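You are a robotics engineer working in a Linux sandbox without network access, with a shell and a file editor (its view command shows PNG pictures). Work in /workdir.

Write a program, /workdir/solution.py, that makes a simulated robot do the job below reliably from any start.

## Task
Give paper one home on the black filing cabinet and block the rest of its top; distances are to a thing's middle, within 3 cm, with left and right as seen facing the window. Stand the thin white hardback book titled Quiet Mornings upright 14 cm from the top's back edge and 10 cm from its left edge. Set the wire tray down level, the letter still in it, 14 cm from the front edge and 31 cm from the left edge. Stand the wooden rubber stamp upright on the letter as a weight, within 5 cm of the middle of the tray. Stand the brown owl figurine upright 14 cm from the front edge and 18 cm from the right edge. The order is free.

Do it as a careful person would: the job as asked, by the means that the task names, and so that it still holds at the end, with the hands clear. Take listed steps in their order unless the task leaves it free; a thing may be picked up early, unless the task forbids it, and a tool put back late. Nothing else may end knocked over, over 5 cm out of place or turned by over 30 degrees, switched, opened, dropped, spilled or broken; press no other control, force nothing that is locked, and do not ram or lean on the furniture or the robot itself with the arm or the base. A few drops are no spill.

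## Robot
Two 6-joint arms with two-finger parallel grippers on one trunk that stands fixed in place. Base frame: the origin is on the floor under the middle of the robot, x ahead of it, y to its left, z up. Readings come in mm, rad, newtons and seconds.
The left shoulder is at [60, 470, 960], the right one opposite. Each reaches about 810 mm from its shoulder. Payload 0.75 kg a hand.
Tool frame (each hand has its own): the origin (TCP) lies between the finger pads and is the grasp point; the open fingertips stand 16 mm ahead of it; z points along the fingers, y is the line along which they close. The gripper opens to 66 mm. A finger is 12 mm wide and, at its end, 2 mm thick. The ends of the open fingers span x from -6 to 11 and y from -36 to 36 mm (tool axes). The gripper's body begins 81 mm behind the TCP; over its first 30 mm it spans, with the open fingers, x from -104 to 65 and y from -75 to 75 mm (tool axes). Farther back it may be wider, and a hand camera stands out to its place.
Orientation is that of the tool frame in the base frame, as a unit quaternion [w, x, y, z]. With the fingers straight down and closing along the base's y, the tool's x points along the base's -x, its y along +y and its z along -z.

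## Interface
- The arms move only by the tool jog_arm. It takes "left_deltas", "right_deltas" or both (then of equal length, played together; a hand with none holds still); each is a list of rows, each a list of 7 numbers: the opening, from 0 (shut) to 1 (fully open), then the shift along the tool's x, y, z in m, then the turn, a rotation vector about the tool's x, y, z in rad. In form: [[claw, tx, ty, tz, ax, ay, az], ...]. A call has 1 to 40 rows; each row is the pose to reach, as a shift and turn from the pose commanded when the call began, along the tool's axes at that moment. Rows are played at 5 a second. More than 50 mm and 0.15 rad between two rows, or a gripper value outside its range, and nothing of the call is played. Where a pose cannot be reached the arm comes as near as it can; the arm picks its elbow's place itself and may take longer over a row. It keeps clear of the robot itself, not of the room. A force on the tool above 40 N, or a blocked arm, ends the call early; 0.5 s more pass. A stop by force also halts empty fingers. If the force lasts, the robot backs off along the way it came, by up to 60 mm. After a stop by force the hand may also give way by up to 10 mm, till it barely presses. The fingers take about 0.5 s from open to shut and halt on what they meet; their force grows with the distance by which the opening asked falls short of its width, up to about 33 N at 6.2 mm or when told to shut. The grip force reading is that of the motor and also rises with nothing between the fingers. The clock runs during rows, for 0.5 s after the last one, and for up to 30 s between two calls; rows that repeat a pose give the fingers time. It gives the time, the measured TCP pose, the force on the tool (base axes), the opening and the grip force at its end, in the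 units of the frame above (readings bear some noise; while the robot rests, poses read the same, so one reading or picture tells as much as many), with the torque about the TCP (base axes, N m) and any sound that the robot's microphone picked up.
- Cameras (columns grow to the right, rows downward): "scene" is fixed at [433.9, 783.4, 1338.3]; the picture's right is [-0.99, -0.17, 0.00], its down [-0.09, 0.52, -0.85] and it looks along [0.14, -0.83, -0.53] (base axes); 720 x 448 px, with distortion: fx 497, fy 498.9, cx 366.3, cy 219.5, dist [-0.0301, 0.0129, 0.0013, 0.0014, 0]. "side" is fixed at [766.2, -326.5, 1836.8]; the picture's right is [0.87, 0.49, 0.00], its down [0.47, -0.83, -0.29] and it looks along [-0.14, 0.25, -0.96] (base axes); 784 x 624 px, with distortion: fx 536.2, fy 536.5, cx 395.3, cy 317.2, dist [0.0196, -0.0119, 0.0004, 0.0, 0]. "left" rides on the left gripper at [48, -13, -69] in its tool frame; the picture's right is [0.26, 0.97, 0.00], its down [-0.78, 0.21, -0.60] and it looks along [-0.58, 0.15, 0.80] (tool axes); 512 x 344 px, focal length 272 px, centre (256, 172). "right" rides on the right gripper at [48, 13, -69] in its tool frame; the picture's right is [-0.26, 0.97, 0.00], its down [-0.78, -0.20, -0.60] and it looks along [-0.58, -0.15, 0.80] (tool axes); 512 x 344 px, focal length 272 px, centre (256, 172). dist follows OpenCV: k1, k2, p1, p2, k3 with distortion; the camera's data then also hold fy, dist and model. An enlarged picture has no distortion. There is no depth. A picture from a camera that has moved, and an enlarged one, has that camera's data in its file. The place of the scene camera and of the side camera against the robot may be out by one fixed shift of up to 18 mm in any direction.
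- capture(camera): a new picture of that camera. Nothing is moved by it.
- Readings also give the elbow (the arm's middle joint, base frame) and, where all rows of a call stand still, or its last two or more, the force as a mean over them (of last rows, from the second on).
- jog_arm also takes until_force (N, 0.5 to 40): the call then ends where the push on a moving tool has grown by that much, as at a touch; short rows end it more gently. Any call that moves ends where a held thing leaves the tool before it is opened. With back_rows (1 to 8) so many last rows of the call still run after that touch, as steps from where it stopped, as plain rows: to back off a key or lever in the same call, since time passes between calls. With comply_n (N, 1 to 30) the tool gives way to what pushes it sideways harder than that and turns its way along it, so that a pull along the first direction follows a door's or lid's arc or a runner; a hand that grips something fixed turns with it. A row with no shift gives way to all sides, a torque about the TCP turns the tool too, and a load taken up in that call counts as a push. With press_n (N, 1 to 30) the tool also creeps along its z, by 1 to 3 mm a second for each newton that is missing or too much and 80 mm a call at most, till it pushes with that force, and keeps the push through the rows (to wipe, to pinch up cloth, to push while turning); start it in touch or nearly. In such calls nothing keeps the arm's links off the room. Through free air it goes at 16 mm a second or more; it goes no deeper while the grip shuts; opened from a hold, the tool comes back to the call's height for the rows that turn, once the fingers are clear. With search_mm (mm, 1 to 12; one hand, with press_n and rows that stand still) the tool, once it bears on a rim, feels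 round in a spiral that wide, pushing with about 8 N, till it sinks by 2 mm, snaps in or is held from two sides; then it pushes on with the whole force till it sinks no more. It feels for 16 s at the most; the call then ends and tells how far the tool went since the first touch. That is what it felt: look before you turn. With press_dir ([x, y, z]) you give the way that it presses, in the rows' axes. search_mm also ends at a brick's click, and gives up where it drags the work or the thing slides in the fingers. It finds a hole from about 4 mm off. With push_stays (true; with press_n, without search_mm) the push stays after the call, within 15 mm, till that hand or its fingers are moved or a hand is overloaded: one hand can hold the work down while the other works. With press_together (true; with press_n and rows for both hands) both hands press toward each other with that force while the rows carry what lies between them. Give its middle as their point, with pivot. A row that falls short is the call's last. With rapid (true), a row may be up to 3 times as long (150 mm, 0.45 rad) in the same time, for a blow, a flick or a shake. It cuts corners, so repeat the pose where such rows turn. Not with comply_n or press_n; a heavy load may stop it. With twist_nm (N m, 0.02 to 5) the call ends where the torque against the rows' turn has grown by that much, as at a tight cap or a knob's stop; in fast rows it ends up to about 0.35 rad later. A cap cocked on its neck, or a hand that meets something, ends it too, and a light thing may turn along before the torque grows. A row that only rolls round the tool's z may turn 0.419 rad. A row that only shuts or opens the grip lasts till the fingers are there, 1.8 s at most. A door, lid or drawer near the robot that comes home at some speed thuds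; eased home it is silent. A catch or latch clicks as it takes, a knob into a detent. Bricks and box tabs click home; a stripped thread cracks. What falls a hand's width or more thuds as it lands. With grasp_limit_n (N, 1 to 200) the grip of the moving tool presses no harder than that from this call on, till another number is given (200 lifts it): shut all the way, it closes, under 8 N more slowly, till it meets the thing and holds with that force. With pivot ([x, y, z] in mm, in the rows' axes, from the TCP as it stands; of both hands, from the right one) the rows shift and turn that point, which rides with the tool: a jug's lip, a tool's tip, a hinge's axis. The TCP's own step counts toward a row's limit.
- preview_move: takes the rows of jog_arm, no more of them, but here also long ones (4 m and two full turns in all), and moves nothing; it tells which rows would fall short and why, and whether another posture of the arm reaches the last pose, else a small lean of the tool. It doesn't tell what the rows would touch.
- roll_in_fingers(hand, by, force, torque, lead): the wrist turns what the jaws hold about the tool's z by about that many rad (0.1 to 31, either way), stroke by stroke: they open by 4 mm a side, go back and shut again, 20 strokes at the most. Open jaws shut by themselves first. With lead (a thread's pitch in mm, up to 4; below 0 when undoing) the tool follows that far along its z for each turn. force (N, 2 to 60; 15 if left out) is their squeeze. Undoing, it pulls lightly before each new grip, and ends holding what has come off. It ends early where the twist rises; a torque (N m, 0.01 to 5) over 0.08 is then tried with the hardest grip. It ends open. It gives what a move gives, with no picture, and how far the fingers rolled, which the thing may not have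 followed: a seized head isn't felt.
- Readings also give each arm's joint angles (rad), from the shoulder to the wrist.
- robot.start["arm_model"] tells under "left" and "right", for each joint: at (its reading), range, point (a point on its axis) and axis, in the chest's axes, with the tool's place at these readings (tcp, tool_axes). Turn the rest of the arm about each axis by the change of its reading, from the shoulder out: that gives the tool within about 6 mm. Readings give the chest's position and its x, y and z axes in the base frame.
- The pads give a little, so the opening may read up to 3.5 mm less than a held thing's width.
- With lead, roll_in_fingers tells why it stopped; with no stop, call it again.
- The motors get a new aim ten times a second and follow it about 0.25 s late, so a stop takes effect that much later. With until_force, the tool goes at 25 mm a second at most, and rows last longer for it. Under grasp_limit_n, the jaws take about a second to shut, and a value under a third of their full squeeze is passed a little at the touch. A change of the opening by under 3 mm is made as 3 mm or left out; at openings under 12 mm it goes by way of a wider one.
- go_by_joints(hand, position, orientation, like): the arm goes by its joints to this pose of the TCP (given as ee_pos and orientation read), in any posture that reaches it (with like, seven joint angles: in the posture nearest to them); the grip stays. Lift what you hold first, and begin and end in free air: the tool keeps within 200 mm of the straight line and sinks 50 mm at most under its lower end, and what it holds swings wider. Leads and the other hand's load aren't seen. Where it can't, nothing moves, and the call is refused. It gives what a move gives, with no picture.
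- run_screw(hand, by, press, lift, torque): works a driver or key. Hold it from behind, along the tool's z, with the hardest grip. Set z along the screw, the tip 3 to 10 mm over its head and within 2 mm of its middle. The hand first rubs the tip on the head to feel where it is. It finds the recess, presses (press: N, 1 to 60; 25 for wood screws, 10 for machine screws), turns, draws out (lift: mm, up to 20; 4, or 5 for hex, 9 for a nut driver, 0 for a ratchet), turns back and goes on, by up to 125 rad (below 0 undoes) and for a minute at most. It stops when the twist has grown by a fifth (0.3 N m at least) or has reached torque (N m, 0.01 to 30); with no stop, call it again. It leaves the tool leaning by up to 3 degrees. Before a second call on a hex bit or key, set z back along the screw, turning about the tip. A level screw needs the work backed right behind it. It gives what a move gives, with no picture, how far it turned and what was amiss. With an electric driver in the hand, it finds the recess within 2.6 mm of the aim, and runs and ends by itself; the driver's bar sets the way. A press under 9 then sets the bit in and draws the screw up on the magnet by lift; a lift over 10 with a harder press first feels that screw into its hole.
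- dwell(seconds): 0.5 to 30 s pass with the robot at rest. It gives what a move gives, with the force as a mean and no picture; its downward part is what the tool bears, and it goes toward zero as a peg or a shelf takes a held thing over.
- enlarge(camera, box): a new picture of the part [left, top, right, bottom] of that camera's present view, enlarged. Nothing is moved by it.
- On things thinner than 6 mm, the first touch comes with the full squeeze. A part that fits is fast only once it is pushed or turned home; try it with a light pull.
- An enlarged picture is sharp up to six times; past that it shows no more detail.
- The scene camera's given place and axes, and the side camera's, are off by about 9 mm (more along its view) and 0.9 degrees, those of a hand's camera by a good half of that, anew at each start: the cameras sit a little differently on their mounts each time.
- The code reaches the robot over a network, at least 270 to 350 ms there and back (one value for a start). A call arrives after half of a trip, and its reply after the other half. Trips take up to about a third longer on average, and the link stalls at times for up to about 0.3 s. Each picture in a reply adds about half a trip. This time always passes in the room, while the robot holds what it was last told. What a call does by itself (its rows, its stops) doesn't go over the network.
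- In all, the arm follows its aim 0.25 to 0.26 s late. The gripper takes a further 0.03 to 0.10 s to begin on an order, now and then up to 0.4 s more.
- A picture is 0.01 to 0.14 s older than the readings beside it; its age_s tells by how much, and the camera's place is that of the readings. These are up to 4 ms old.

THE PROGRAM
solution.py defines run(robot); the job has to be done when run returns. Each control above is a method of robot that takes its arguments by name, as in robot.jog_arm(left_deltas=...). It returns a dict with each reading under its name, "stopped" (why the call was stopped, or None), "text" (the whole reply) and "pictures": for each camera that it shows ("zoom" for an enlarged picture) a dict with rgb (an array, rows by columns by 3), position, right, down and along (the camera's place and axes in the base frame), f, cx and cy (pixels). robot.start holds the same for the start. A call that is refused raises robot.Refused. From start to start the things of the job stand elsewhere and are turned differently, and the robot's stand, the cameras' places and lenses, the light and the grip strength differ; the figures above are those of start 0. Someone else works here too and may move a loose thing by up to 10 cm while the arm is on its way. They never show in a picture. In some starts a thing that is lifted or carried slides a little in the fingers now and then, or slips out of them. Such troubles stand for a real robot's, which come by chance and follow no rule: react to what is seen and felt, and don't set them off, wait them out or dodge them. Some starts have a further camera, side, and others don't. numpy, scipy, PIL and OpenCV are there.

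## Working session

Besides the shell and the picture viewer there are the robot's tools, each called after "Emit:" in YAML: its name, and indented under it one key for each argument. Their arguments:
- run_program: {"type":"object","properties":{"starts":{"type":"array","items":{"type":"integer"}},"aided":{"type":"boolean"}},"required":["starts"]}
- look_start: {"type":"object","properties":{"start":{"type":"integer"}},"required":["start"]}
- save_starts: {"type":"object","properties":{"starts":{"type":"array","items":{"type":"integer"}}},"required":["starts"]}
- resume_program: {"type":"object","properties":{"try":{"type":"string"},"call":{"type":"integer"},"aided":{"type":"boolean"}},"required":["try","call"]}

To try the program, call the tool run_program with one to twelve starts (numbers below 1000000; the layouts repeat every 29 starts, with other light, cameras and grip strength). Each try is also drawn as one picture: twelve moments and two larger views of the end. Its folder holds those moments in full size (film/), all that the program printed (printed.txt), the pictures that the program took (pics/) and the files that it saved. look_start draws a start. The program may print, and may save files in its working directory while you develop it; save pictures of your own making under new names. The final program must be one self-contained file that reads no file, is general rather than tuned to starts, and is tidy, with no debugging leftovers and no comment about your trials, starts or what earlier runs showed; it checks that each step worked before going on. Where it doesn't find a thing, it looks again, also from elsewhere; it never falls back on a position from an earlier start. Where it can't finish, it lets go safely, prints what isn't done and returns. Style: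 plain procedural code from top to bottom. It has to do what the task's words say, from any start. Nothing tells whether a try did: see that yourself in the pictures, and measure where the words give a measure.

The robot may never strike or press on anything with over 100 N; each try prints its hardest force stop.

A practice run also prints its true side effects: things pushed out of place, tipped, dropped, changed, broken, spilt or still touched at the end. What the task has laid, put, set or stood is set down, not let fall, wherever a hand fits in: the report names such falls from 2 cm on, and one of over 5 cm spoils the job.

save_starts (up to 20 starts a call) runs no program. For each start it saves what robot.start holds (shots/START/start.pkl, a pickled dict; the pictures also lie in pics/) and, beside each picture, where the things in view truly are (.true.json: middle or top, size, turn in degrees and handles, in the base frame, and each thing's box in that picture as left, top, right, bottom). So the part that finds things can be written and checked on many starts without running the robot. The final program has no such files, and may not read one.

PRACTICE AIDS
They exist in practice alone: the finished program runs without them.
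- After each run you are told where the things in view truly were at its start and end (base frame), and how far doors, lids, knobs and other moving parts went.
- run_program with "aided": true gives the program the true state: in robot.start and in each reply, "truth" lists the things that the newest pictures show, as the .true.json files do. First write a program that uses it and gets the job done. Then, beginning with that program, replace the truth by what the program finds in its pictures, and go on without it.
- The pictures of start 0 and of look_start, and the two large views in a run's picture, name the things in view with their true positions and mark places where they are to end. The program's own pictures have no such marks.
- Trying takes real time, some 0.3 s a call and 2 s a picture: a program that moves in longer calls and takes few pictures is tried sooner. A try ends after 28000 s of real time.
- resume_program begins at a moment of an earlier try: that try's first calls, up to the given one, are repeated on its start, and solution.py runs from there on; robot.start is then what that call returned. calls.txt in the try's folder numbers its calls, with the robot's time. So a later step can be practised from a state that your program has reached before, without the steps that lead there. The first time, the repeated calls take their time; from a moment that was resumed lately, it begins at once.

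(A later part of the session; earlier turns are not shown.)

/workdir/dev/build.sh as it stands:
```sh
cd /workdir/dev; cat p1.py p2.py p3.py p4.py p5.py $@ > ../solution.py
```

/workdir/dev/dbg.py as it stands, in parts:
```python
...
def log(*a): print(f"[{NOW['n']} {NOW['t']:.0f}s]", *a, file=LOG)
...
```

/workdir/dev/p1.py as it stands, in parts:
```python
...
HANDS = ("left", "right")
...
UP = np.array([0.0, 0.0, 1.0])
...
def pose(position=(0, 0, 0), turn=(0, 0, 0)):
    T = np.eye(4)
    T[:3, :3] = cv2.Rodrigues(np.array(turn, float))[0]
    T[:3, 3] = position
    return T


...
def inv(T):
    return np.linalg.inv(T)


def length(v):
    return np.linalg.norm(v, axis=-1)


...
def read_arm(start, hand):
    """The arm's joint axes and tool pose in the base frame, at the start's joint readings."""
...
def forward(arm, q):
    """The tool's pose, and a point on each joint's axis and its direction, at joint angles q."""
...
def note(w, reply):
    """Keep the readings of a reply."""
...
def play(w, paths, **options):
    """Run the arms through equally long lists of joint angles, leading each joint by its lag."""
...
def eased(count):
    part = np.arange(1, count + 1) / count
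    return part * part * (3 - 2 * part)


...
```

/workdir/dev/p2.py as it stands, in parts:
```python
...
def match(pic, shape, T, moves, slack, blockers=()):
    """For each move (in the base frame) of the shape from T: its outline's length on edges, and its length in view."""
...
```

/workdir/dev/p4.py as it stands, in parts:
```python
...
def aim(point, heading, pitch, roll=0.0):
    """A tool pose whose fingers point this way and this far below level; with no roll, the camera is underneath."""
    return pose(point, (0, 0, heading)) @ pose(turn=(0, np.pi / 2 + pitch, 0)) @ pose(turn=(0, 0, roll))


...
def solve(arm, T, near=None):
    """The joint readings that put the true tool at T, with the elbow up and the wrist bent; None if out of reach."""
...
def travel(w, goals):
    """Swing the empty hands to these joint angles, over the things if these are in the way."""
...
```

Emit:
resume_program:
  try: "runs/008_start2"
  call: 36
  aided: true

```text
start 2: the program ran to its end; ended at 123 s after 39 calls; force stops 0; side effects: book is still touched; book does not stay where it was left; picture: runs/009_start2/film.png
truly, at the start (base frame, mm): hardback book middle [683.0, 129.0, 903.0], turned -90.0 degrees; filing cabinet top top [590.0, -45.0, 780.0], turned -90.0 degrees; wire letter tray middle [481.0, -116.0, 818.0], turned -89.0 degrees; rubber stamp middle [359.0, 293.0, 819.0], turned -111.0 degrees; wire letter tray top [481.0, -115.0, 784.0], turned -89.0 degrees; owl figurine middle [783.0, -346.0, 831.0], turned -18.0 degrees; letter middle [478.0, -115.0, 784.0], its own corners [[372.0, -256.0, 784.0], [588.0, -253.0, 784.0], [584.0, 26.0, 785.0], [368.0, 22.0, 784.0]], 100% lying open
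truly, at the end (base frame, mm): hardback book middle [686.0, 127.0, 912.0], turned -90.0 degrees; filing cabinet top top [590.0, -45.0, 780.0], turned -90.0 degrees; wire letter tray middle [481.0, -116.0, 818.0], turned -89.0 degrees; rubber stamp middle [359.0, 293.0, 819.0], turned -111.0 degrees; wire letter tray top [481.0, -115.0, 784.0], turned -89.0 degrees; owl figurine middle [783.0, -346.0, 831.0], turned -18.0 degrees; granite wedge middle [749.0, -70.0, 794.0], turned 0.0 degrees; second blind slat middle [970.0, 290.0, 984.0], turned to 0.0 degrees (shut 0.0, open 85.0); third blind slat middle [970.0, 290.0, 1030.0], turned to 0.0 degrees (shut 0.0, open 85.0); first blind slat middle [970.0, 290.0, 937.0], turned to 0.0 degrees (shut 0.0, open 85.0); fourth blind slat middle [970.0, 290.0, 1077.0], turned to 0.0 degrees (shut 0.0, open 85.0); pen middle [924.0, 350.0, 890.0], turned -88.0 degrees; fifth blind slat middle [970.0, 290.0, 1123.0], turned to 0.0 degrees (shut 0.0, open 85.0); sixth blind slat middle [970.0, 290.0, 1170.0], turned to 0.0 degrees (shut 0.0, open 85.0); letter middle [478.0, -115.0, 784.0], its own corners [[372.0, -256.0, 784.0], [588.0, -253.0, 784.0], [584.0, 26.0, 785.0], [368.0, 22.0, 784.0]], 100% lying open; seventh blind slat middle [970.0, 290.0, 1216.0], turned to 0.0 degrees (shut 0.0, open 85.0)
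truly, parts that move: seventh blind slat turns from 0 (shut) to 85 (open) degrees: 0 at the start, 0 to 0 on the way, 0 at the end; eighth blind slat turns from 0 (shut) to 85 (open) degrees: 0 at the start, 0 to 0 on the way, 0 at the end; sixth blind slat turns from 0 (shut) to 85 (open) degrees: 0 at the start, 0 to 0 on the way, 0 at the end; ninth blind slat turns from 0 (shut) to 85 (open) degrees: 0 at the start, 0 to 0 on the way, 0 at the end; fifth blind slat turns from 0 (shut) to 85 (open) degrees: 0 at the start, 0 to 0 on the way, 0 at the end; fourth blind slat turns from 0 (shut) to 85 (open) degrees: 0 at the start, 0 to 0 on the way, 0 at the end; third blind slat turns from 0 (shut) to 85 (open) degrees: 0 at the start, 0 to 0 on the way, 0 at the end; second blind slat turns from 0 (shut) to 85 (open) degrees: 0 at the start, 0 to 0 on the way, 0 at the end
```

```bash
cd /workdir/runs; cat $(ls -d */ | tail -1)log.txt | cut -c1-260
```

```text
[1 84s] t: 83.5
left_ee_pos: [661.5, 112.5, 1001.5]
left_orientation: [-0.017, 0.811, -0.054, 0.582]
left_wrist_force: [7.9, -4.6, 0.4]
left_mean force: [7.77, -5.32, -0.65]
left_torque: [0.01, -0.18, -0.37]
left_opening: 21.8
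left_grasp_force: 22.1
left_joint angles: [0.705, 0.761, 0.0, 1.049, -1.342, 0.648, -1.703]
left_elbow: [250.0, 308.1, 1136.1]
right_ee_pos: [474.8, -296.7, 1329.3]
right_orientation: [-0.158, 0.862, 0.064, 0.478]
right_wrist_force: [2.6, 1.1, 1.5]
right_mean force: [2.96, 1.31, 2.18]
right_torque: [0.01, 0.06, 0.01]
right_opening: 66.0
right_grasp_force: 0.0
right_joint angles: [0.396, -0.119, 0.0, 1.115, -0.003, 1.087, -2.896]
right_elbow: [82.0, -461.0, 1265.0]
chest position: [0.2, -0.1, 960.1]
chest axes: [[1.0, 0.0, -0.0001], [0.0, 1.0, 0.0], [0.0001, 0.0, 1.0]]
[1 84s] [ 0.705  0.761  1.049 -1.342  0.648 -1.703] 551.5552805283164
[3 85s] 6 [-0.4 -0.2  1. ] [ 0.    -0.002 -0.004  0.019  0.001 -0.023] [-3.6  3.8 -3.3] [-0.17, -0.27, -0.41] 683. 129. 903.] yaw -90.0 z [780.0, 1026.0] tilt=0
[5 87s] 12 [-0.6  0.1  1.2] [ 0.    -0.002 -0.011  0.043  0.006 -0.049] [-5.2  5.1 -5.3] [-0.1, -0.14, -0.41] 682. 129. 904.] yaw -90.0 z [780.0, 1027.0] tilt=0
[7 89s] 18 [-0.7  0.4  3.8] [ 0.    -0.004 -0.019  0.063  0.012 -0.075] [ -4.6   5.9 -12.1] [-0.05, -0.06, -0.4] 682. 129. 906.] yaw -90.0 z [782.0, 1030.0] tilt=1
[9 91s] 24 [-0.2  0.   8.3] [ 0.    -0.005 -0.033  0.082  0.017 -0.1  ] [ -3.3   4.5 -11.4] [-0.08, -0.08, -0.39] 682. 129. 910.] yaw -90.0 z [786.0, 1034.0] tilt=1
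[11 93s] 30 [-1.1 -0.8  8.6] [ 0.002 -0.005 -0.038  0.098  0.022 -0.119] [ -1.8   2.6 -13.8] [-0.05, -0.09, -0.37] [681. 129. 911.] yaw -90.0 z [787.0, 1036.0] tilt=1
[13 95s] 36 [-0.6 -1.4 14.3] [ 0.002 -0.007 -0.054  0.12   0.027 -0.149] [ -1.4   1.5 -13.5] [-0.04, -0.1, -0.36] [681. 128. 917.] yaw -90.0 z [792.0, 1041.0] tilt=1
[15 97s] 42 [-0.5 -1.3 18.6] [ 0.002 -0.009 -0.066  0.139  0.034 -0.173] [  1.1   1.2 -14.8] [-0.05, -0.1, -0.38] [681. 128. 920.] yaw -90.0 z [796.0, 1045.0] tilt=1
[17 100s] 48 [-0.1 -1.4 24.9] [ 0.002 -0.011 -0.084  0.162  0.043 -0.203] [  0.7   1.8 -14.5] [-0.06, -0.11, -0.38] [681. 127. 927.] yaw -90.0 z [802.0, 1051.0] tilt=2
[19 102s] 54 [ 0.  -1.7 28.6] [ 0.002 -0.012 -0.096  0.18   0.048 -0.226] [  1.8  -0.5 -15. ] [-0.06, -0.11, -0.36] [681. 127. 931.] yaw -90.0 z [806.0, 1056.0] tilt=2
[21 104s] 60 [ 0.8 -2.4 38.3] [ 0.002 -0.014 -0.122  0.204  0.057 -0.257] [ -0.8   1.8 -14. ] [-0.04, -0.13, -0.38] [682. 126. 940.] yaw -90.0 z [815.0, 1065.0] tilt=1
[23 106s] 52 [ 1.2 -1.7 39.8] [ 0.002 -0.016 -0.117  0.185  0.055 -0.229] [ 21.  -19.1  -5.7] [0.08, 0.23, 0.45] [683. 126. 941.] yaw -90.0 z [816.0, 1065.0] tilt=1
[25 108s] 44 [ 0.8 -1.3 35.3] [ 0.002 -0.017 -0.098  0.16   0.047 -0.196] [ 15.4 -15.6  -5.9] [0.12, 0.2, 0.45] [683. 126. 937.] yaw -90.0 z [813.0, 1061.0] tilt=0
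[27 110s] 36 [ 0.6 -0.7 30.9] [ 0.002 -0.017 -0.08   0.132  0.04  -0.161] [ 19.4 -18.1  -2.9] [0.11, 0.27, 0.45] [684. 126. 933.] yaw -90.0 z [810.0, 1056.0] tilt=0
[29 112s] 28 [ 0.4 -0.8 29.2] [ 0.002 -0.019 -0.066  0.108  0.031 -0.128] [ 16.4 -15.3  -1.7] [0.07, 0.24, 0.47] [684. 126. 930.] yaw -90.0 z [807.0, 1054.0] tilt=1
[31 114s] 20 [-0.1 -0.7 24.3] [ 0.002 -0.019 -0.047  0.08   0.022 -0.093] [ 14.1 -13.8  -2.3] [0.06, 0.22, 0.51] [685. 126. 926.] yaw -90.0 z [802.0, 1050.0] tilt=1
[33 116s] 12 [-0.3 -0.3 21.4] [ 0.002 -0.019 -0.033  0.052  0.017 -0.06 ] [ 11.  -10.2  -0.1] [0.06, 0.22, 0.5] [685. 127. 924.] yaw -90.0 z [799.0, 1048.0] tilt=1
[35 118s] 4 [-0.5  0.1 18.4] [ 0.002 -0.019 -0.019  0.026  0.012 -0.027] [ 8.  -8.3  0.5] [0.04, 0.22, 0.46] [686. 127. 921.] yaw -90.0 z [796.0, 1046.0] tilt=2
[37 120s] -4 [-0.6 -0.3 15.1] [ 0.002 -0.017 -0.009  0.005  0.006  0.001] [ 1.2 -1.   0.9] [0.09, 0.19, 0.5] [686. 127. 918.] yaw -90.0 z [793.0, 1043.0] tilt=2
[39 122s] -12 [-1.1  0.1 10.5] [ 0.002 -0.016  0.009 -0.03   0.     0.043] [ 4.7 -3.5  2.5] [0.06, 0.22, 0.49] [686. 127. 912.] yaw -90.0 z [787.0, 1038.0] tilt=2
```

```bash
cd /workdir/dev; cat > t8.py <<'E'
from load import *
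import re
np.set_printoptions(precision=3)
D=pickle.load(open('../runs/008_start2/pics.pkl','rb')); a=read_arm(D['start'],'left')
q0=np.array([0.705,0.761,1.049,-1.342,0.648,-1.703]); T0=forward(a,q0)[0]
def tau(q,F,M):
    T,p,ax=forward(a,q); return -(np.cross(ax,(T[:3,3]-p)/1000)@F+ax@M)
print(tau(q0,np.array([7.77,-5.32,-.65]),np.array([0.01,-.18,-.37])))
X=[];Y=[]
for l in open('../runs/009_start2/log.txt'):
    m=re.match(r'\[\d+ \d+s\] (-?\d+) (.*) \[?68',l)
    if not m: continue
    v=np.array(re.findall(r'-?\d+\.\d*',m[2]),float); q=q0+v[3:9]; c=solve(a,pose(int(m[1])*UP)@T0,q); t=tau(q,v[9:12],v[12:15]); print(m[1],c-q,t.round(2)); X.append(c-q);Y.append(t)
X=np.array(X);Y=np.array(Y)
for j in range(6): print(j,np.polyfit(X[:,j],Y[:,j],1))
E
python t8.py
```

```text
[-0.79  -0.698  1.114  0.422  1.372  0.134]
6 [-0.    -0.004 -0.005  0.001  0.003 -0.002] [ 0.59 -1.74 -1.84 -0.36 -0.32 -0.02]
12 [-0.    -0.01  -0.008 -0.003  0.002 -0.001] [ 0.79 -3.18 -3.14 -0.67 -0.66  0.05]
18 [-0.    -0.013 -0.011 -0.004  0.     0.   ] [ 1.5  -7.93 -6.21 -1.43 -1.    0.09]
24 [-0.    -0.017 -0.008 -0.003 -0.     0.   ] [ 1.13 -7.48 -5.61 -1.32 -0.76  0.06]
30 [-0.002 -0.021 -0.015  0.001 -0.    -0.006] [ 0.55 -9.26 -6.36 -1.54 -0.5   0.08]
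36 [-0.002 -0.024 -0.012 -0.001  0.001 -0.002] [ 0.04 -9.1  -6.1  -1.49 -0.35  0.09]
42 [-0.002 -0.025 -0.013 -0.    -0.    -0.003] [  0.74 -10.11  -6.42  -1.55  -0.35   0.09]
48 [-0.002 -0.027 -0.01  -0.003 -0.003  0.001] [ 0.95 -9.84 -6.36 -1.53 -0.53  0.08]
54 [-0.002 -0.028 -0.012 -0.001 -0.001 -0.002] [ -0.01 -10.35  -6.33  -1.61  -0.16   0.07]
60 [-0.002 -0.029 -0.002 -0.006 -0.003  0.004] [ 0.42 -9.42 -6.27 -1.52 -0.67  0.1 ]
52 [-0.002 -0.024  0.014 -0.013 -0.01   0.01 ] [-3.51 -6.45  0.07 -0.5   3.19 -0.09]
44 [-0.002 -0.018  0.014 -0.014 -0.011  0.011] [-3.42 -5.97 -0.57 -0.56  2.45 -0.05]
36 [-0.002 -0.014  0.014 -0.013 -0.013  0.01 ] [-3.49 -4.17  1.32 -0.1   3.1  -0.05]
28 [-0.002 -0.006  0.017 -0.015 -0.011  0.011] [-2.86 -2.97  1.51 -0.01  2.55 -0.09]
20 [-0.002  0.     0.013 -0.014 -0.009  0.01 ] [-2.73 -3.07  1.06 -0.1   2.18 -0.12]
12 [-0.002  0.007  0.014 -0.012 -0.009  0.01 ] [-1.69 -1.21  1.53  0.11  1.52 -0.11]
4 [-0.002  0.015  0.013 -0.013 -0.01   0.011] [-1.67 -0.53  1.43  0.09  1.18 -0.11]
-4 [-0.002  0.021  0.015 -0.018 -0.008  0.015] [ 0.33  0.33  0.39 -0.02 -0.31 -0.07]
-12 [-0.002  0.029  0.008 -0.009 -0.006  0.006] [ 0.07  1.22  1.65  0.25  0.19 -0.1 ]
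0 [1041.936    1.001]
1 [208.708  -3.278]
2 [264.365  -2.753]
3 [-87.543  -1.381]
4 [-247.663   -0.608]
5 [-11.35    0.045]
```

```bash
cd /workdir/dev; cat > e5.py <<'E'

def _run(robot):
    w = SimpleNamespace(robot=robot, arms={h: read_arm(robot.start, h) for h in HANDS}, things={}, lost=set()); note(w, robot.start)
    play(w, {hand: [arm.q + part * np.array([0, -0.1, -0.25, 0, 0.25, 0]) for part in eased(8)] for hand, arm in w.arms.items()})
    def tool(h, r, z):
        a = w.arms[h]; b = -0.45 if h == 'left' else 0.45; T = aim((0, 0, 0), b, 0.45)
        T[:3, 3] = a.points[1] + [r * np.cos(b), r * np.sin(b), z] + 200 * T[:3, 2]; return T
    travel(w, {h: solve(a, tool(h, 380, 230)) for h, a in w.arms.items()})
    OUT = []; cur = (380, 230)
    R = [400, 420, 440, 460, 480, 495, 510, 520, 530, 538, 545, 550]
    seq = [(r, 230) for r in R + R[-2::-1]] + [(420, 230), (470, 230), (470, 250), (470, 280), (470, 260), (470, 230), (470, 210), (470, 230), (500, 230), (440, 230)]
    for nxt in seq:
        d = {}
        for h in HANDS:
            S = inv(tool(h, *cur)) @ tool(h, *nxt); d[h + '_deltas'] = [[1, *(S[:3, 3] * k / 3000).tolist(), 0, 0, 0] for k in (1, 2, 3)]
        o = robot.jog_arm(**d); note(w, o); cur = nxt
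        OUT.append(dict(cur=cur, st=o['stopped'], **{h: dict(q=a.q, F=a.force, M=o[h + '_torque'], cmd=tool(h, *cur), pos=o[h + '_ee_pos'], ori=o[h + '_orientation']) for h, a in w.arms.items()}))
    pickle.dump(OUT, open('fr.pkl', 'wb'))
E
sh build.sh dbg.py e5.py
```

```text
(no output)
```

Emit:
run_program:
  starts: [2,15]
  aided: true

```text
start 2: the program ran to its end; ended at 59 s after 35 calls; force stops 1, the hardest at 40 N; side effects: none; picture: runs/010_start2/film.png
truly, at the start (base frame, mm): hardback book middle [683.0, 129.0, 903.0], turned -90.0 degrees; filing cabinet top top [590.0, -45.0, 780.0], turned -90.0 degrees; wire letter tray middle [481.0, -116.0, 818.0], turned -89.0 degrees; rubber stamp middle [359.0, 293.0, 819.0], turned -111.0 degrees; wire letter tray top [481.0, -115.0, 784.0], turned -89.0 degrees; owl figurine middle [783.0, -346.0, 831.0], turned -18.0 degrees; letter middle [478.0, -115.0, 784.0], its own corners [[372.0, -256.0, 784.0], [588.0, -253.0, 784.0], [584.0, 26.0, 785.0], [368.0, 22.0, 784.0]], 100% lying open
truly, at the end (base frame, mm): hardback book middle [683.0, 129.0, 903.0], turned -90.0 degrees; filing cabinet top top [590.0, -45.0, 780.0], turned -90.0 degrees; wire letter tray middle [481.0, -116.0, 818.0], turned -89.0 degrees; rubber stamp middle [359.0, 293.0, 819.0], turned -111.0 degrees; wire letter tray top [481.0, -115.0, 784.0], turned -89.0 degrees; owl figurine middle [783.0, -346.0, 831.0], turned -18.0 degrees; letter middle [478.0, -115.0, 784.0], its own corners [[372.0, -256.0, 784.0], [588.0, -253.0, 784.0], [584.0, 26.0, 785.0], [368.0, 22.0, 784.0]], 100% lying open; granite wedge middle [749.0, -70.0, 794.0], turned 0.0 degrees; fourth blind slat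 middle [970.0, 290.0, 1077.0], turned to 0.0 degrees (shut 0.0, open 85.0); fifth blind slat middle [970.0, 290.0, 1123.0], turned to 0.0 degrees (shut 0.0, open 85.0); third blind slat middle [970.0, 290.0, 1030.0], turned to 0.0 degrees (shut 0.0, open 85.0); sixth blind slat middle [970.0, 290.0, 1170.0], turned to 0.0 degrees (shut 0.0, open 85.0); second blind slat middle [970.0, 290.0, 984.0], turned to 0.0 degrees (shut 0.0, open 85.0); seventh blind slat middle [970.0, 290.0, 1216.0], turned to 0.0 degrees (shut 0.0, open 85.0); first blind slat middle [970.0, 290.0, 937.0], turned to 0.0 degrees (shut 0.0, open 85.0); pen middle [924.0, 350.0, 890.0], turned -88.0 degrees
truly, parts that move: fourth blind slat turns from 0 (shut) to 85 (open) degrees: 0 at the start, 0 to 0 on the way, 0 at the end; fifth blind slat turns from 0 (shut) to 85 (open) degrees: 0 at the start, 0 to 0 on the way, 0 at the end; third blind slat turns from 0 (shut) to 85 (open) degrees: 0 at the start, 0 to 0 on the way, 0 at the end; sixth blind slat turns from 0 (shut) to 85 (open) degrees: 0 at the start, 0 to 0 on the way, 0 at the end; second blind slat turns from 0 (shut) to 85 (open) degrees: 0 at the start, 0 to 0 on the way, 0 at the end; seventh blind slat turns from 0 (shut) to 85 (open) degrees: 0 at the start, 0 to 0 on the way, 0 at the end; first blind slat turns from 0 (shut) to 85 (open) degrees: 0 at the start, 0 to 0 on the way, 0 at the end; eighth blind slat turns from 0 (shut) to 85 (open) degrees: 0 at the start, 0 to 0 on the way, 0 at the end

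start 15: the program ran to its end; ended at 56 s after 35 calls; force stops 0; side effects: none; picture: runs/010_start15/film.png
truly, at the start (base frame, mm): hardback book middle [683.0, 129.0, 903.0], turned -90.0 degrees; filing cabinet top top [590.0, -45.0, 780.0], turned -90.0 degrees; wire letter tray middle [457.0, -129.0, 818.0], turned -89.0 degrees; rubber stamp middle [446.0, 227.0, 819.0], turned 58.0 degrees; wire letter tray top [457.0, -128.0, 784.0], turned -89.0 degrees; owl figurine middle [790.0, -384.0, 831.0], turned 113.0 degrees; drinking glass middle [546.0, 746.0, 840.0], turned -90.0 degrees; computer mouse middle [377.0, 669.0, 796.0], turned -106.0 degrees; pad star key middle [405.0, 882.0, 795.0], slid to -0.0 (shut 0.0, open 1.0); pad slash key middle [427.0, 882.0, 795.0], slid to -0.0 (shut 0.0, open 1.0); pad minus key middle [384.0, 881.0, 795.0], slid to -0.0 (shut 0.0, open 1.0); pad plus key middle [362.0, 880.0, 795.0], slid to -0.0 (shut 0.0, open 1.0); power key middle [448.0, 893.0, 795.0], slid to -0.0 (shut 0.0, open 1.0); pad six key middle [404.0, 901.0, 795.0], slid to -0.0 (shut 0.0, open 1.0); pad nine key middle [426.0, 902.0, 795.0], slid to -0.0 (shut 0.0, open 1.0); pad three key middle [383.0, 900.0, 795.0], slid to -0.0 (shut 0.0, open 1.0)
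truly, at the end (base frame, mm): hardback book middle [683.0, 129.0, 903.0], turned -90.0 degrees; filing cabinet top top [590.0, -45.0, 780.0], turned -90.0 degrees; wire letter tray middle [457.0, -129.0, 818.0], turned -89.0 degrees; rubber stamp middle [446.0, 227.0, 819.0], turned 58.0 degrees; wire letter tray top [457.0, -128.0, 784.0], turned -89.0 degrees; owl figurine middle [790.0, -384.0, 831.0], turned 113.0 degrees; letter middle [454.0, -128.0, 784.0], its own corners [[348.0, -269.0, 784.0], [564.0, -266.0, 784.0], [560.0, 13.0, 785.0], [344.0, 10.0, 784.0]], 100% lying open; granite wedge middle [749.0, -70.0, 794.0], turned 0.0 degrees; fourth blind slat middle [970.0, 291.0, 1077.0], turned to 0.0 degrees (shut 0.0, open 85.0); fifth blind slat middle [970.0, 291.0, 1123.0], turned to 0.0 degrees (shut 0.0, open 85.0); third blind slat middle [970.0, 291.0, 1030.0], turned to 0.0 degrees (shut 0.0, open 85.0); sixth blind slat middle [970.0, 291.0, 1170.0], turned to 0.0 degrees (shut 0.0, open 85.0); second blind slat middle [970.0, 291.0, 984.0], turned to 0.0 degrees (shut 0.0, open 85.0); seventh blind slat middle [970.0, 291.0, 1216.0], turned to 0.0 degrees (shut 0.0, open 85.0); first blind slat middle [970.0, 291.0, 937.0], turned to 0.0 degrees (shut 0.0, open 85.0); pen middle [924.0, 350.0, 890.0], turned -88.0 degrees
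truly, parts that move: pad star key slides from 0 (shut) to 1 (open) mm: -0 at the start, -0 to -0 on the way, -0 at the end; pad slash key slides from 0 (shut) to 1 (open) mm: -0 at the start, -0 to -0 on the way, -0 at the end; pad minus key slides from 0 (shut) to 1 (open) mm: -0 at the start, -0 to -0 on the way, -0 at the end; pad plus key slides from 0 (shut) to 1 (open) mm: -0 at the start, -0 to -0 on the way, -0 at the end; power key slides from 0 (shut) to 1 (open) mm: -0 at the start, -0 to -0 on the way, -0 at the end; pad six key slides from 0 (shut) to 1 (open) mm: -0 at the start, -0 to -0 on the way, -0 at the end; pad nine key slides from 0 (shut) to 1 (open) mm: -0 at the start, -0 to -0 on the way, -0 at the end; pad three key slides from 0 (shut) to 1 (open) mm: -0 at the start, -0 to -0 on the way, -0 at the end
```

```bash
cd /workdir/dev; cat > t8.py <<'E'
from load import *
for r,h in (('010_start2','left'),('010_start15','right')):
  D=pickle.load(open(f'../runs/{r}/pics.pkl','rb')); O=pickle.load(open(f'../runs/{r}/fr.pkl','rb')); a=read_arm(D['start'],h)
  for o in O:
    e=o[h]; T,p,ax=forward(a,e['q']); tau=-np.cross(ax,(p[4]-p)/1000)@e['F']; c=solve(a,e['cmd'],e['q'])
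    print(o['cur'],int(length(p[4]-p[1])),int(length(e['F'])),tau[:3].round(1),None if c is None else np.int32(np.round((c-e['q'])*1000)),'STOP' if o['st'] else '')
E
python t8.py
```

```text
(400, 230) 457 18 [ 0.1  1.6 -2.8] [  8  31 -23 -26  11  20] 
(420, 230) 475 18 [-0.   1.3 -2.8] [  8  29 -20 -23   9  16] 
(440, 230) 493 21 [-0.3  1.4 -3. ] [  8  26 -17 -24   8  18] 
(460, 230) 511 21 [ 0.5  1.3 -2.8] [  8  28 -17 -19   8  11] 
(480, 230) 528 23 [ 0.6  1.8 -2.5] [  8  28 -24 -17  15  11] 
(495, 230) 543 25 [ 0.6  1.7 -2.6] [  8  29 -21 -14   8   8] 
(510, 230) 557 29 [ 0.2  1.1 -2.9] [  8  28 -22 -12   9   6] 
(520, 230) 566 30 [ 0.4  2.2 -2.2] [  8  29 -21 -12   9   6] 
(530, 230) 576 32 [ 0.3  2.3 -1.9] [  8  27 -18 -12   6   4] 
(538, 230) 584 34 [ 0.5  1.8 -1.9] [  8  26 -14 -10   4   2] 
(545, 230) 590 36 [ 0.3  1.7 -1.6] [  8  26 -17 -12   6   4] 
(550, 230) 595 37 [ 0.   1.7 -1.2] [  8  23  -9 -12   4   2] 
(545, 230) 591 20 [-0.2 -0.   1.3] [  8 -21   4 -10  -3   2] STOP
(538, 230) 585 38 [-0.2 -3.9  1. ] [  8 -49   7 -10  -2   1] 
(530, 230) 578 36 [ 0.2 -3.4  1.6] [  8 -46   3 -12   0   1] 
(520, 230) 569 34 [-0.2 -3.8  1.6] [  8 -48   9 -12  -3   1] 
(510, 230) 560 31 [ 0.  -3.5  1.8] [  8 -44   5 -14  -1   2] 
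(495, 230) 548 28 [-0.6 -3.6  1.9] [  7 -48  16 -16  -8   6] 
(480, 230) 534 27 [-0.9 -4.2  1.6] [  7 -46  13 -19  -3  11] 
(460, 230) 515 24 [-0.3 -3.3  2.1] [  7 -40   7 -23  -2  13] 
(440, 230) 497 22 [-0.3 -2.7  2.4] [  7 -40   8 -26  -3  15] 
(420, 230) 480 21 [-0.4 -3.   2.3] [  7 -37   6 -26   1  16] 
(400, 230) 461 19 [-0.5 -2.8  2.3] [  7 -33   1 -28   2  20] 
(420, 230) 475 20 [-0.4  1.4 -3.1] [  7   3 -18 -29   9  21] 
(470, 230) 520 22 [ 0.2  1.7 -2.6] [  8   4 -21 -28  11  20] 
(470, 250) 529 23 [ 0.3  1.  -3. ] [  8  -2 -18 -19  11  11] 
(470, 280) 544 25 [-0.   1.9 -2.5] [  8   1 -18 -17  11  11] 
(470, 260) 537 11 [0.1 1.3 2.2] [  8  -6   2 -14   1   6] 
(470, 230) 523 9 [-0.2  2.   2.2] [  8  -2   2 -19  -2  11] 
(470, 210) 515 9 [0.5 2.4 2.4] [  8   1   4 -17  -2   8] 
(470, 230) 520 19 [-0.2 -0.3 -3.1] [  8  -7 -18 -19   9  11] 
(500, 230) 548 25 [ 0.5  1.6 -2.5] [  8   1 -18 -16   8   8] 
(440, 230) 498 21 [ 0.1 -2.9  2.1] [  8 -40   9 -23  -3  13] 
(400, 230) 459 17 [-0.5  1.2 -2.7] [  3  -2 -11 -16   2   9] 
(420, 230) 477 17 [-0.1  1.5 -2.5] [  3  -4 -11 -14   1   8] 
(440, 230) 494 19 [-0.6  1.5 -2.5] [  3  -3 -13 -10   2   6] 
(460, 230) 512 21 [-0.2  1.5 -2.7] [  3  -4 -10  -9  -1   4] 
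(480, 230) 531 22 [-0.1  1.6 -2.4] [ 3 -6 -9 -7 -1  2] 
(495, 230) 545 24 [ 0.2  1.8 -2.3] [ 3 -7 -4 -7 -3  1] 
(510, 230) 559 26 [-0.4  1.9 -2.1] [ 3 -8 -5 -5 -2 -1] 
(520, 230) 569 28 [-0.1  1.6 -2.1] [ 3 -9  1 -5 -6 -1] 
(530, 230) 577 31 [-0.5  2.1 -1.8] [  3 -10  -1  -3  -7  -1] 
(538, 230) 585 33 [-0.3  2.6 -1.3] [  3 -13   7  -3  -9  -3] 
(545, 230) 592 34 [-0.7  1.8 -1.3] [  3 -16  11  -3 -12  -3] 
(550, 230) 597 34 [-1.   2.1 -0.7] [  3 -18  15  -3 -13  -3] 
(545, 230) 593 38 [-0.3 -4.2  0.3] [  3 -58  23  -3 -17  -3] 
(538, 230) 587 37 [-0.5 -3.7  1. ] [  3 -60  24  -3 -18  -1] 
(530, 230) 580 35 [-0.  -4.1  1.1] [  3 -60  22  -5 -16  -1] 
(520, 230) 570 32 [ 0.1 -3.9  1.3] [  3 -57  18  -5 -15  -1] 
(510, 230) 561 31 [ 0.2 -3.8  1.6] [  3 -55  18  -7 -12   1] 
(495, 230) 548 28 [-0.6 -3.4  1.9] [  3 -53  14  -9  -7   2] 
(480, 230) 533 25 [ 0.4 -3.5  1.8] [  5 -49   8 -10  -5   4] 
(460, 230) 516 23 [-0.1 -3.3  1.9] [  5 -49   9 -14  -4   8] 
(440, 230) 497 21 [-0.4 -3.3  1.9] [  5 -44   7 -17  -2  11] 
(420, 230) 480 20 [ 0.1 -3.   2.1] [  5 -44   7 -21   0  15] 
(400, 230) 462 20 [ 0.1 -2.8  2.4] [  5 -40   6 -23  -2  18] 
(420, 230) 477 17 [ 0.2  1.9 -2.3] [  5  -2 -11 -21   4  15] 
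(470, 230) 522 20 [-0.   1.7 -2.3] [  5  -5  -9 -14   3   8] 
(470, 250) 530 19 [-0.   1.  -2.4] [  5 -10 -14 -12   7   6] 
(470, 280) 545 22 [-0.5  1.4 -2.3] [  5  -8 -14 -10   8   4] 
(470, 260) 538 10 [-0.4  1.6  2.1] [  5 -12   8 -12  -4   6] 
(470, 230) 524 7 [0.2 2.  2. ] [  5  -9   7 -14  -4   8] 
(470, 210) 516 7 [-0.   2.5  2.2] [  5  -6  10 -15  -6  11] 
(470, 230) 521 17 [-0.1  0.1 -2.6] [  5 -16 -11 -14   6   8] 
(500, 230) 549 25 [ 0.2  2.4 -2.1] [  5  -4 -11 -10   4   6] 
(440, 230) 497 21 [ 0.4 -3.   2.1] [  5 -44   7 -17  -2  11] 
```

```bash
cd /workdir; ls dev runs
```

```text
dev:
build.sh
cal.py
cal_true.pkl
dbg.py
e4.py
e5.py
exp1.py
exp2.py
exp3.py
fing.py
g1.py
g2.py
gt.py
kin.py
lay.py
layouts.pkl
load.py
o1
o2
p1.py
p2.py
p3.py
p4.py
p5.py
sil.pkl
t0.py
t1.py
t2.py
t3.py
t4.py
t5.py
t6.py
t7.py
t8.py
vis.py

runs:
003_start0
004_start15
004_start3
004_start5
005_start0
005_start11
005_start2
006_start0
006_start11
007_start0
007_start10
007_start11
007_start13
007_start14
007_start16
007_start17
007_start2
007_start26
007_start28
007_start3
007_start8
008_start2
009_start2
010_start15
010_start2
```

```bash
cd /workdir/dev; cat build.sh; cat p1.py; cat p4.py
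```

```text
cd /workdir/dev; cat p1.py p2.py p3.py p4.py p5.py $@ > ../solution.py
from types import SimpleNamespace

import cv2
import numpy as np
from scipy.spatial import ConvexHull
from scipy.spatial.transform import Rotation

# Lengths are in mm, angles in rad, and a pose is a 4 x 4 matrix in the base frame.
HANDS = ("left", "right")
JOINTS = [0, 1, 3, 4, 5, 6]  # the readings' third joint is a fixed dummy
UP = np.array([0.0, 0.0, 1.0])
FULL_OPENING = 66.0
JOINT_LAG = np.array([0.003, 0.016, 0.005, 0.003, 0.003, 0.002])  # friction keeps a joint this far behind its aim
# What the readings may be out by: six joint offsets, the sag of three joints, the camera's turn and shift on its mount.
ERROR_SPREAD = np.array([0.015] * 3 + [0.05] * 3 + [0.002, 0.003, 0.006] + [0.012] * 3 + [6.0] * 3)


class Trouble(Exception):
    """A step did not work."""


# ---------------------------------------------------------------- poses and kinematics

def pose(position=(0, 0, 0), turn=(0, 0, 0)):
    T = np.eye(4)
    T[:3, :3] = cv2.Rodrigues(np.array(turn, float))[0]
    T[:3, 3] = position
    return T


def turn_of(T):
    return Rotation.from_matrix(T[:3, :3]).as_rotvec()


def yaw_of(T):
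    return np.arctan2(T[1, 0], T[0, 0])


def apply(T, points):
    return np.asarray(points, float) @ T[:3, :3].T + T[:3, 3]


def inv(T):
    return np.linalg.inv(T)


def length(v):
    return np.linalg.norm(v, axis=-1)


def wrap(angle):
    return (angle + np.pi) % (2 * np.pi) - np.pi


def blend(A, B, part):
    """The pose that lies this part of the way from A to B."""
    T = pose(turn=part * turn_of(B @ inv(A))) @ A
    T[:3, 3] = A[:3, 3] + part * (B[:3, 3] - A[:3, 3])
    return T


def given_camera(picture):
    """A camera's pose as the robot gives it: x right, y down, z along."""
    axes = np.transpose([picture["right"], picture["down"], picture["along"]])
    return pose(picture["position"], Rotation.from_matrix(axes).as_rotvec())


def read_arm(start, hand):
    """The arm's joint axes and tool pose in the base frame, at the start's joint readings."""
    model = start["arm_model"][hand]
    chest = pose(start["chest position"], Rotation.from_matrix(np.transpose(start["chest axes"])).as_rotvec())
    axes = np.array(model["axis"])[JOINTS] @ chest[:3, :3].T
    tool = chest @ pose(model["tcp"], Rotation.from_matrix(np.transpose(model["tool_axes"])).as_rotvec())
    return SimpleNamespace(
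        at=np.array(model["at"])[JOINTS], limits=np.array(model["range"])[JOINTS],
        points=apply(chest, np.array(model["point"])[JOINTS]), axes=axes / length(axes)[:, None],
        tool=tool, mount=inv(tool) @ given_camera(start["pictures"][hand]), errors=np.zeros(len(ERROR_SPREAD)),
        opening=FULL_OPENING, side=np.zeros(6), holds=None)


def forward(arm, q):
    """The tool's pose, and a point on each joint's axis and its direction, at joint angles q."""
    T, points, axes = np.eye(4), [], []
    for point, axis, angle in zip(arm.points, arm.axes, q - arm.at):
        points.append(apply(T, point))
        axes.append(T[:3, :3] @ axis)
        step = pose(turn=axis * angle)
        step[:3, 3] = point - step[:3, :3] @ point
        T = T @ step
    return T @ arm.tool, np.array(points), np.array(axes)


def gravity_load(arm, q):
    """Rough torques (N m) of the arm's own weight on the shoulder, elbow and wrist."""
    tool, points, axes = forward(arm, q)
    middles = np.array([points[1] + points[2], points[2] + points[4], points[4] + tool[:3, 3]]) / 2
    return np.array([axes[j] @ np.cross(np.sum(middles[k:] - points[j], axis=0), -0.008 * UP)
                     for k, j in enumerate((1, 2, 4))])


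def true_angles(arm, q, load):
    angles = q + arm.errors[:6]
    angles[[1, 2, 4]] += arm.errors[6:9] * load
    return angles


def true_tool(arm, q=None):
    """Where the tool really is when the joints read q (by default, now)."""
    q = arm.q if q is None else q
    return forward(arm, true_angles(arm, q, gravity_load(arm, q)))[0]


# ---------------------------------------------------------------- motion

def note(w, reply):
    """Keep the readings of a reply."""
    for hand, arm in w.arms.items():
        arm.q = np.array(reply[hand + "_joint angles"])[JOINTS]
        arm.gap = reply[hand + "_opening"]
        arm.force = np.array(reply[hand + "_wrist_force"])
    return reply["stopped"]


def play(w, paths, **options):
    """Run the arms through equally long lists of joint angles, leading each joint by its lag."""
    aims = {}
    for hand, path in paths.items():
        arm = w.arms[hand]
        sides = [arm.side]
        for step in np.diff([arm.q, *path], axis=0):
            sides.append(np.clip(sides[-1] + step / 0.0015, -1, 1))
        aims[hand] = [forward(arm, q + side * JOINT_LAG)[0] for q, side in zip([arm.q, *path], sides)]
        arm.side = sides[-1]
    rows = {hand: [poses[0]] for hand, poses in aims.items()}
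    for k in range(1, len(path) + 1):
        steps = [inv(poses[k - 1]) @ poses[k] for poses in aims.values()]
        parts = int(max(max(length(T[:3, 3]) / 48, length(turn_of(T)) / 0.14) for T in steps)) + 1
        for hand, poses in aims.items():
            rows[hand] += [blend(poses[k - 1], poses[k], (i + 1) / parts) for i in range(parts)]
    for first in range(0, len(rows[hand]) - 1, 40):
        deltas = {}
        for hand, poses in rows.items():
            steps = [inv(poses[first]) @ T for T in poses[first + 1:first + 41]]
            claw = w.arms[hand].opening / FULL_OPENING
            deltas[hand + "_deltas"] = [[claw, *(T[:3, 3] / 1000).tolist(), *turn_of(T).tolist()] for T in steps]
        stopped = note(w, w.robot.jog_arm(**deltas, **options))
        if stopped:
            return stopped
    return None


def eased(count):
    part = np.arange(1, count + 1) / count
    return part * part * (3 - 2 * part)


def swing(w, goals):
    """Move the arms by their joints to the given joint angles."""
    count = int(max(np.max(np.abs(q - w.arms[hand].q) / [0.04, 0.04, 0.06, 0.09, 0.09, 0.09]) for hand, q in goals.items())) + 3
    return play(w, {hand: [w.arms[hand].q + part * (q - w.arms[hand].q) for part in eased(count)] for hand, q in goals.items()})


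# ---------------------------------------------------------------- reach and room

HAND_BODY = np.vstack([grid(np.linspace(-104, 65, 8), np.linspace(-75, 75, 7), [-81, -111]),
                       grid([35, 72], [-35, 0, 35], [-58]), grid([-130, 60], [-40, 0, 40], [-140]),
                       grid([-40, 40], [-40, 40], [-170, -200, -230])])
OBSTACLES = SHAPES | {"tray": solid([block(TRAY_X + 3, 3, 0, RIM_HEIGHT + 3) + (0, y, 0) for y in (-TRAY_Y, TRAY_Y)]
                                    + [block(3, TRAY_Y, 0, RIM_HEIGHT + 3) + (TRAY_X, 0, 0)], "light", 50)}


def aim(point, heading, pitch, roll=0.0):
    """A tool pose whose fingers point this way and this far below level; with no roll, the camera is underneath."""
    return pose(point, (0, 0, heading)) @ pose(turn=(0, np.pi / 2 + pitch, 0)) @ pose(turn=(0, 0, roll))


def bearing(arm, point):
    """The direction of a point as seen from the arm's shoulder."""
    return np.arctan2(point[1] - arm.points[0][1], point[0] - arm.points[0][0])


def solve(arm, T, near=None):
    """The joint readings that put the true tool at T, with the elbow up and the wrist bent; None if out of reach."""
    wrist = apply(T, (0, 0, -200))
    if length(wrist - arm.points[1]) > 600:
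        return None
    q = np.array([bearing(arm, wrist) * arm.axes[0][2], 0.3, 1.0, 0.0, 1.0, 0.0]) if near is None else np.array(near)
    for _ in range(40):
        tool, points, axes = forward(arm, true_angles(arm, q, gravity_load(arm, q)))
        shift, turn = wrist - apply(tool, (0, 0, -200)), turn_of(T @ inv(tool))
        if length(shift) < 0.05 and length(turn) < 3e-4:
            inside = np.all((q > arm.limits[:, 0] + 0.04) & (q < arm.limits[:, 1] - 0.04)) and q[4] > 0.2
            return q if inside else None
        slopes = np.hstack([np.cross(axes, apply(tool, (0, 0, -200)) - points) / 300, axes]).T
        step = np.linalg.solve(slopes.T @ slopes + 1e-4 * np.eye(6), slopes.T @ np.hstack([shift / 300, turn]))
        q = q + step / max(1, 2 * np.abs(step[:3]).max(), np.abs(step[3:]).max())
        if q[4] < 0:
            q[3:] = q[3] + np.pi, -q[4], q[5] + np.pi
        q = wrap(q)
    return None


def distance_to(name, T, points):
    """About how far the nearest of the points is from the thing at pose T."""
    points = apply(inv(T), points)
    return min((points @ planes[:, :3].T + planes[:, 3]).max(axis=1).min() for planes in OBSTACLES[name].planes)


def room(w, hand, q, things, gripped=None):
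    """How far the hand and forearm stay from the top, the window and the things; the fingers may touch the gripped one."""
    arm = w.arms[hand]
    tool, joints, _ = forward(arm, q + arm.errors[:6])
    body = np.vstack([apply(tool, HAND_BODY), np.linspace(joints[2], joints[4], 8) - 35 * UP])
    corners = np.vstack(finger_corners(FULL_OPENING)).reshape(4, 4, 3)
    fingers = apply(tool, np.linspace(corners[::2], corners[1::2], 6).reshape(-1, 3))
    both = np.vstack([body, fingers])
    on_top = apply(inv(things["cabinet"]), both)
    gaps = [on_top[:, 2].min() - 10, body[:, 2].min() - TOP_HEIGHT - 25, TOP_DEPTH / 2 + 20 - on_top[:, 0].max()]
    return min(gaps + [distance_to(name, T, body if name == gripped else both)
                       for name, T in things.items() if name not in ("cabinet", "letter")])


def travel(w, goals):
    """Swing the empty hands to these joint angles, over the things if these are in the way."""
    count = int(max(np.max(np.abs(q - w.arms[hand].q) / [0.05, 0.04, 0.06, 0.1, 0.1, 0.1]) for hand, q in goals.items())) + 5
    paths = {}
    for hand, goal in goals.items():
        parts, start = eased(count)[:, None], w.arms[hand].q
        ways = [start + parts * (goal - start) - rise * np.sin(np.pi * np.arange(1, count + 1)[:, None] / count) * np.eye(6)[1]
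                for rise in (0, 0.1, 0.2, 0.35, 0.5)]
        paths[hand] = ways[0]
        if "cabinet" in w.things:
            paths[hand] = max(ways, key=lambda way: sum(min(room(w, hand, q, w.things), 35) for q in way))
    stopped = play(w, paths)
    if stopped:
        raise Trouble(f"the arm was stopped on its way ({stopped})")


def glide(w, goals, speed=40.0):
    """Move the tools in straight lines to these poses, at about this many mm a second."""
    starts = {hand: true_tool(w.arms[hand]) for hand in goals}
    steps = [inv(starts[hand]) @ T for hand, T in goals.items()]
    count = int(max(length(T[:3, 3]) + 200 * length(turn_of(T)) for T in steps) * 5 / speed) + 2
    paths = {hand: [w.arms[hand].q] for hand in goals}
    for hand, path in paths.items():
        for part in eased(count):
            path.append(solve(w.arms[hand], blend(starts[hand], goals[hand], part), path[-1]))
            if path[-1] is None:
                raise Trouble(f"the {hand} hand cannot reach along its way")
    stopped = play(w, {hand: path[1:] for hand, path in paths.items()})
    if stopped:
        raise Trouble(f"the arm was stopped ({stopped})")


def settle(w, goals, within=2.0):
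    """Make up for what the soft joints have left of a move."""
    for _ in range(3):
        if max(length((true_tool(w.arms[hand]) - T)[:3, 3]) for hand, T in goals.items()) > within:
            glide(w, goals)


def set_fingers(w, hands, opening, rows=4):
    """Bring the fingers to this opening in even steps, with the arms at rest."""
    deltas = {}
    for hand in hands:
        arm = w.arms[hand]
        openings = np.clip(np.linspace(arm.gap, opening, rows + 1)[1:], 0, FULL_OPENING)
        deltas[hand + "_deltas"] = [[float(each / FULL_OPENING), 0, 0, 0, 0, 0, 0] for each in [*openings, opening, opening]]
        arm.opening = opening
    note(w, w.robot.jog_arm(**deltas))
```

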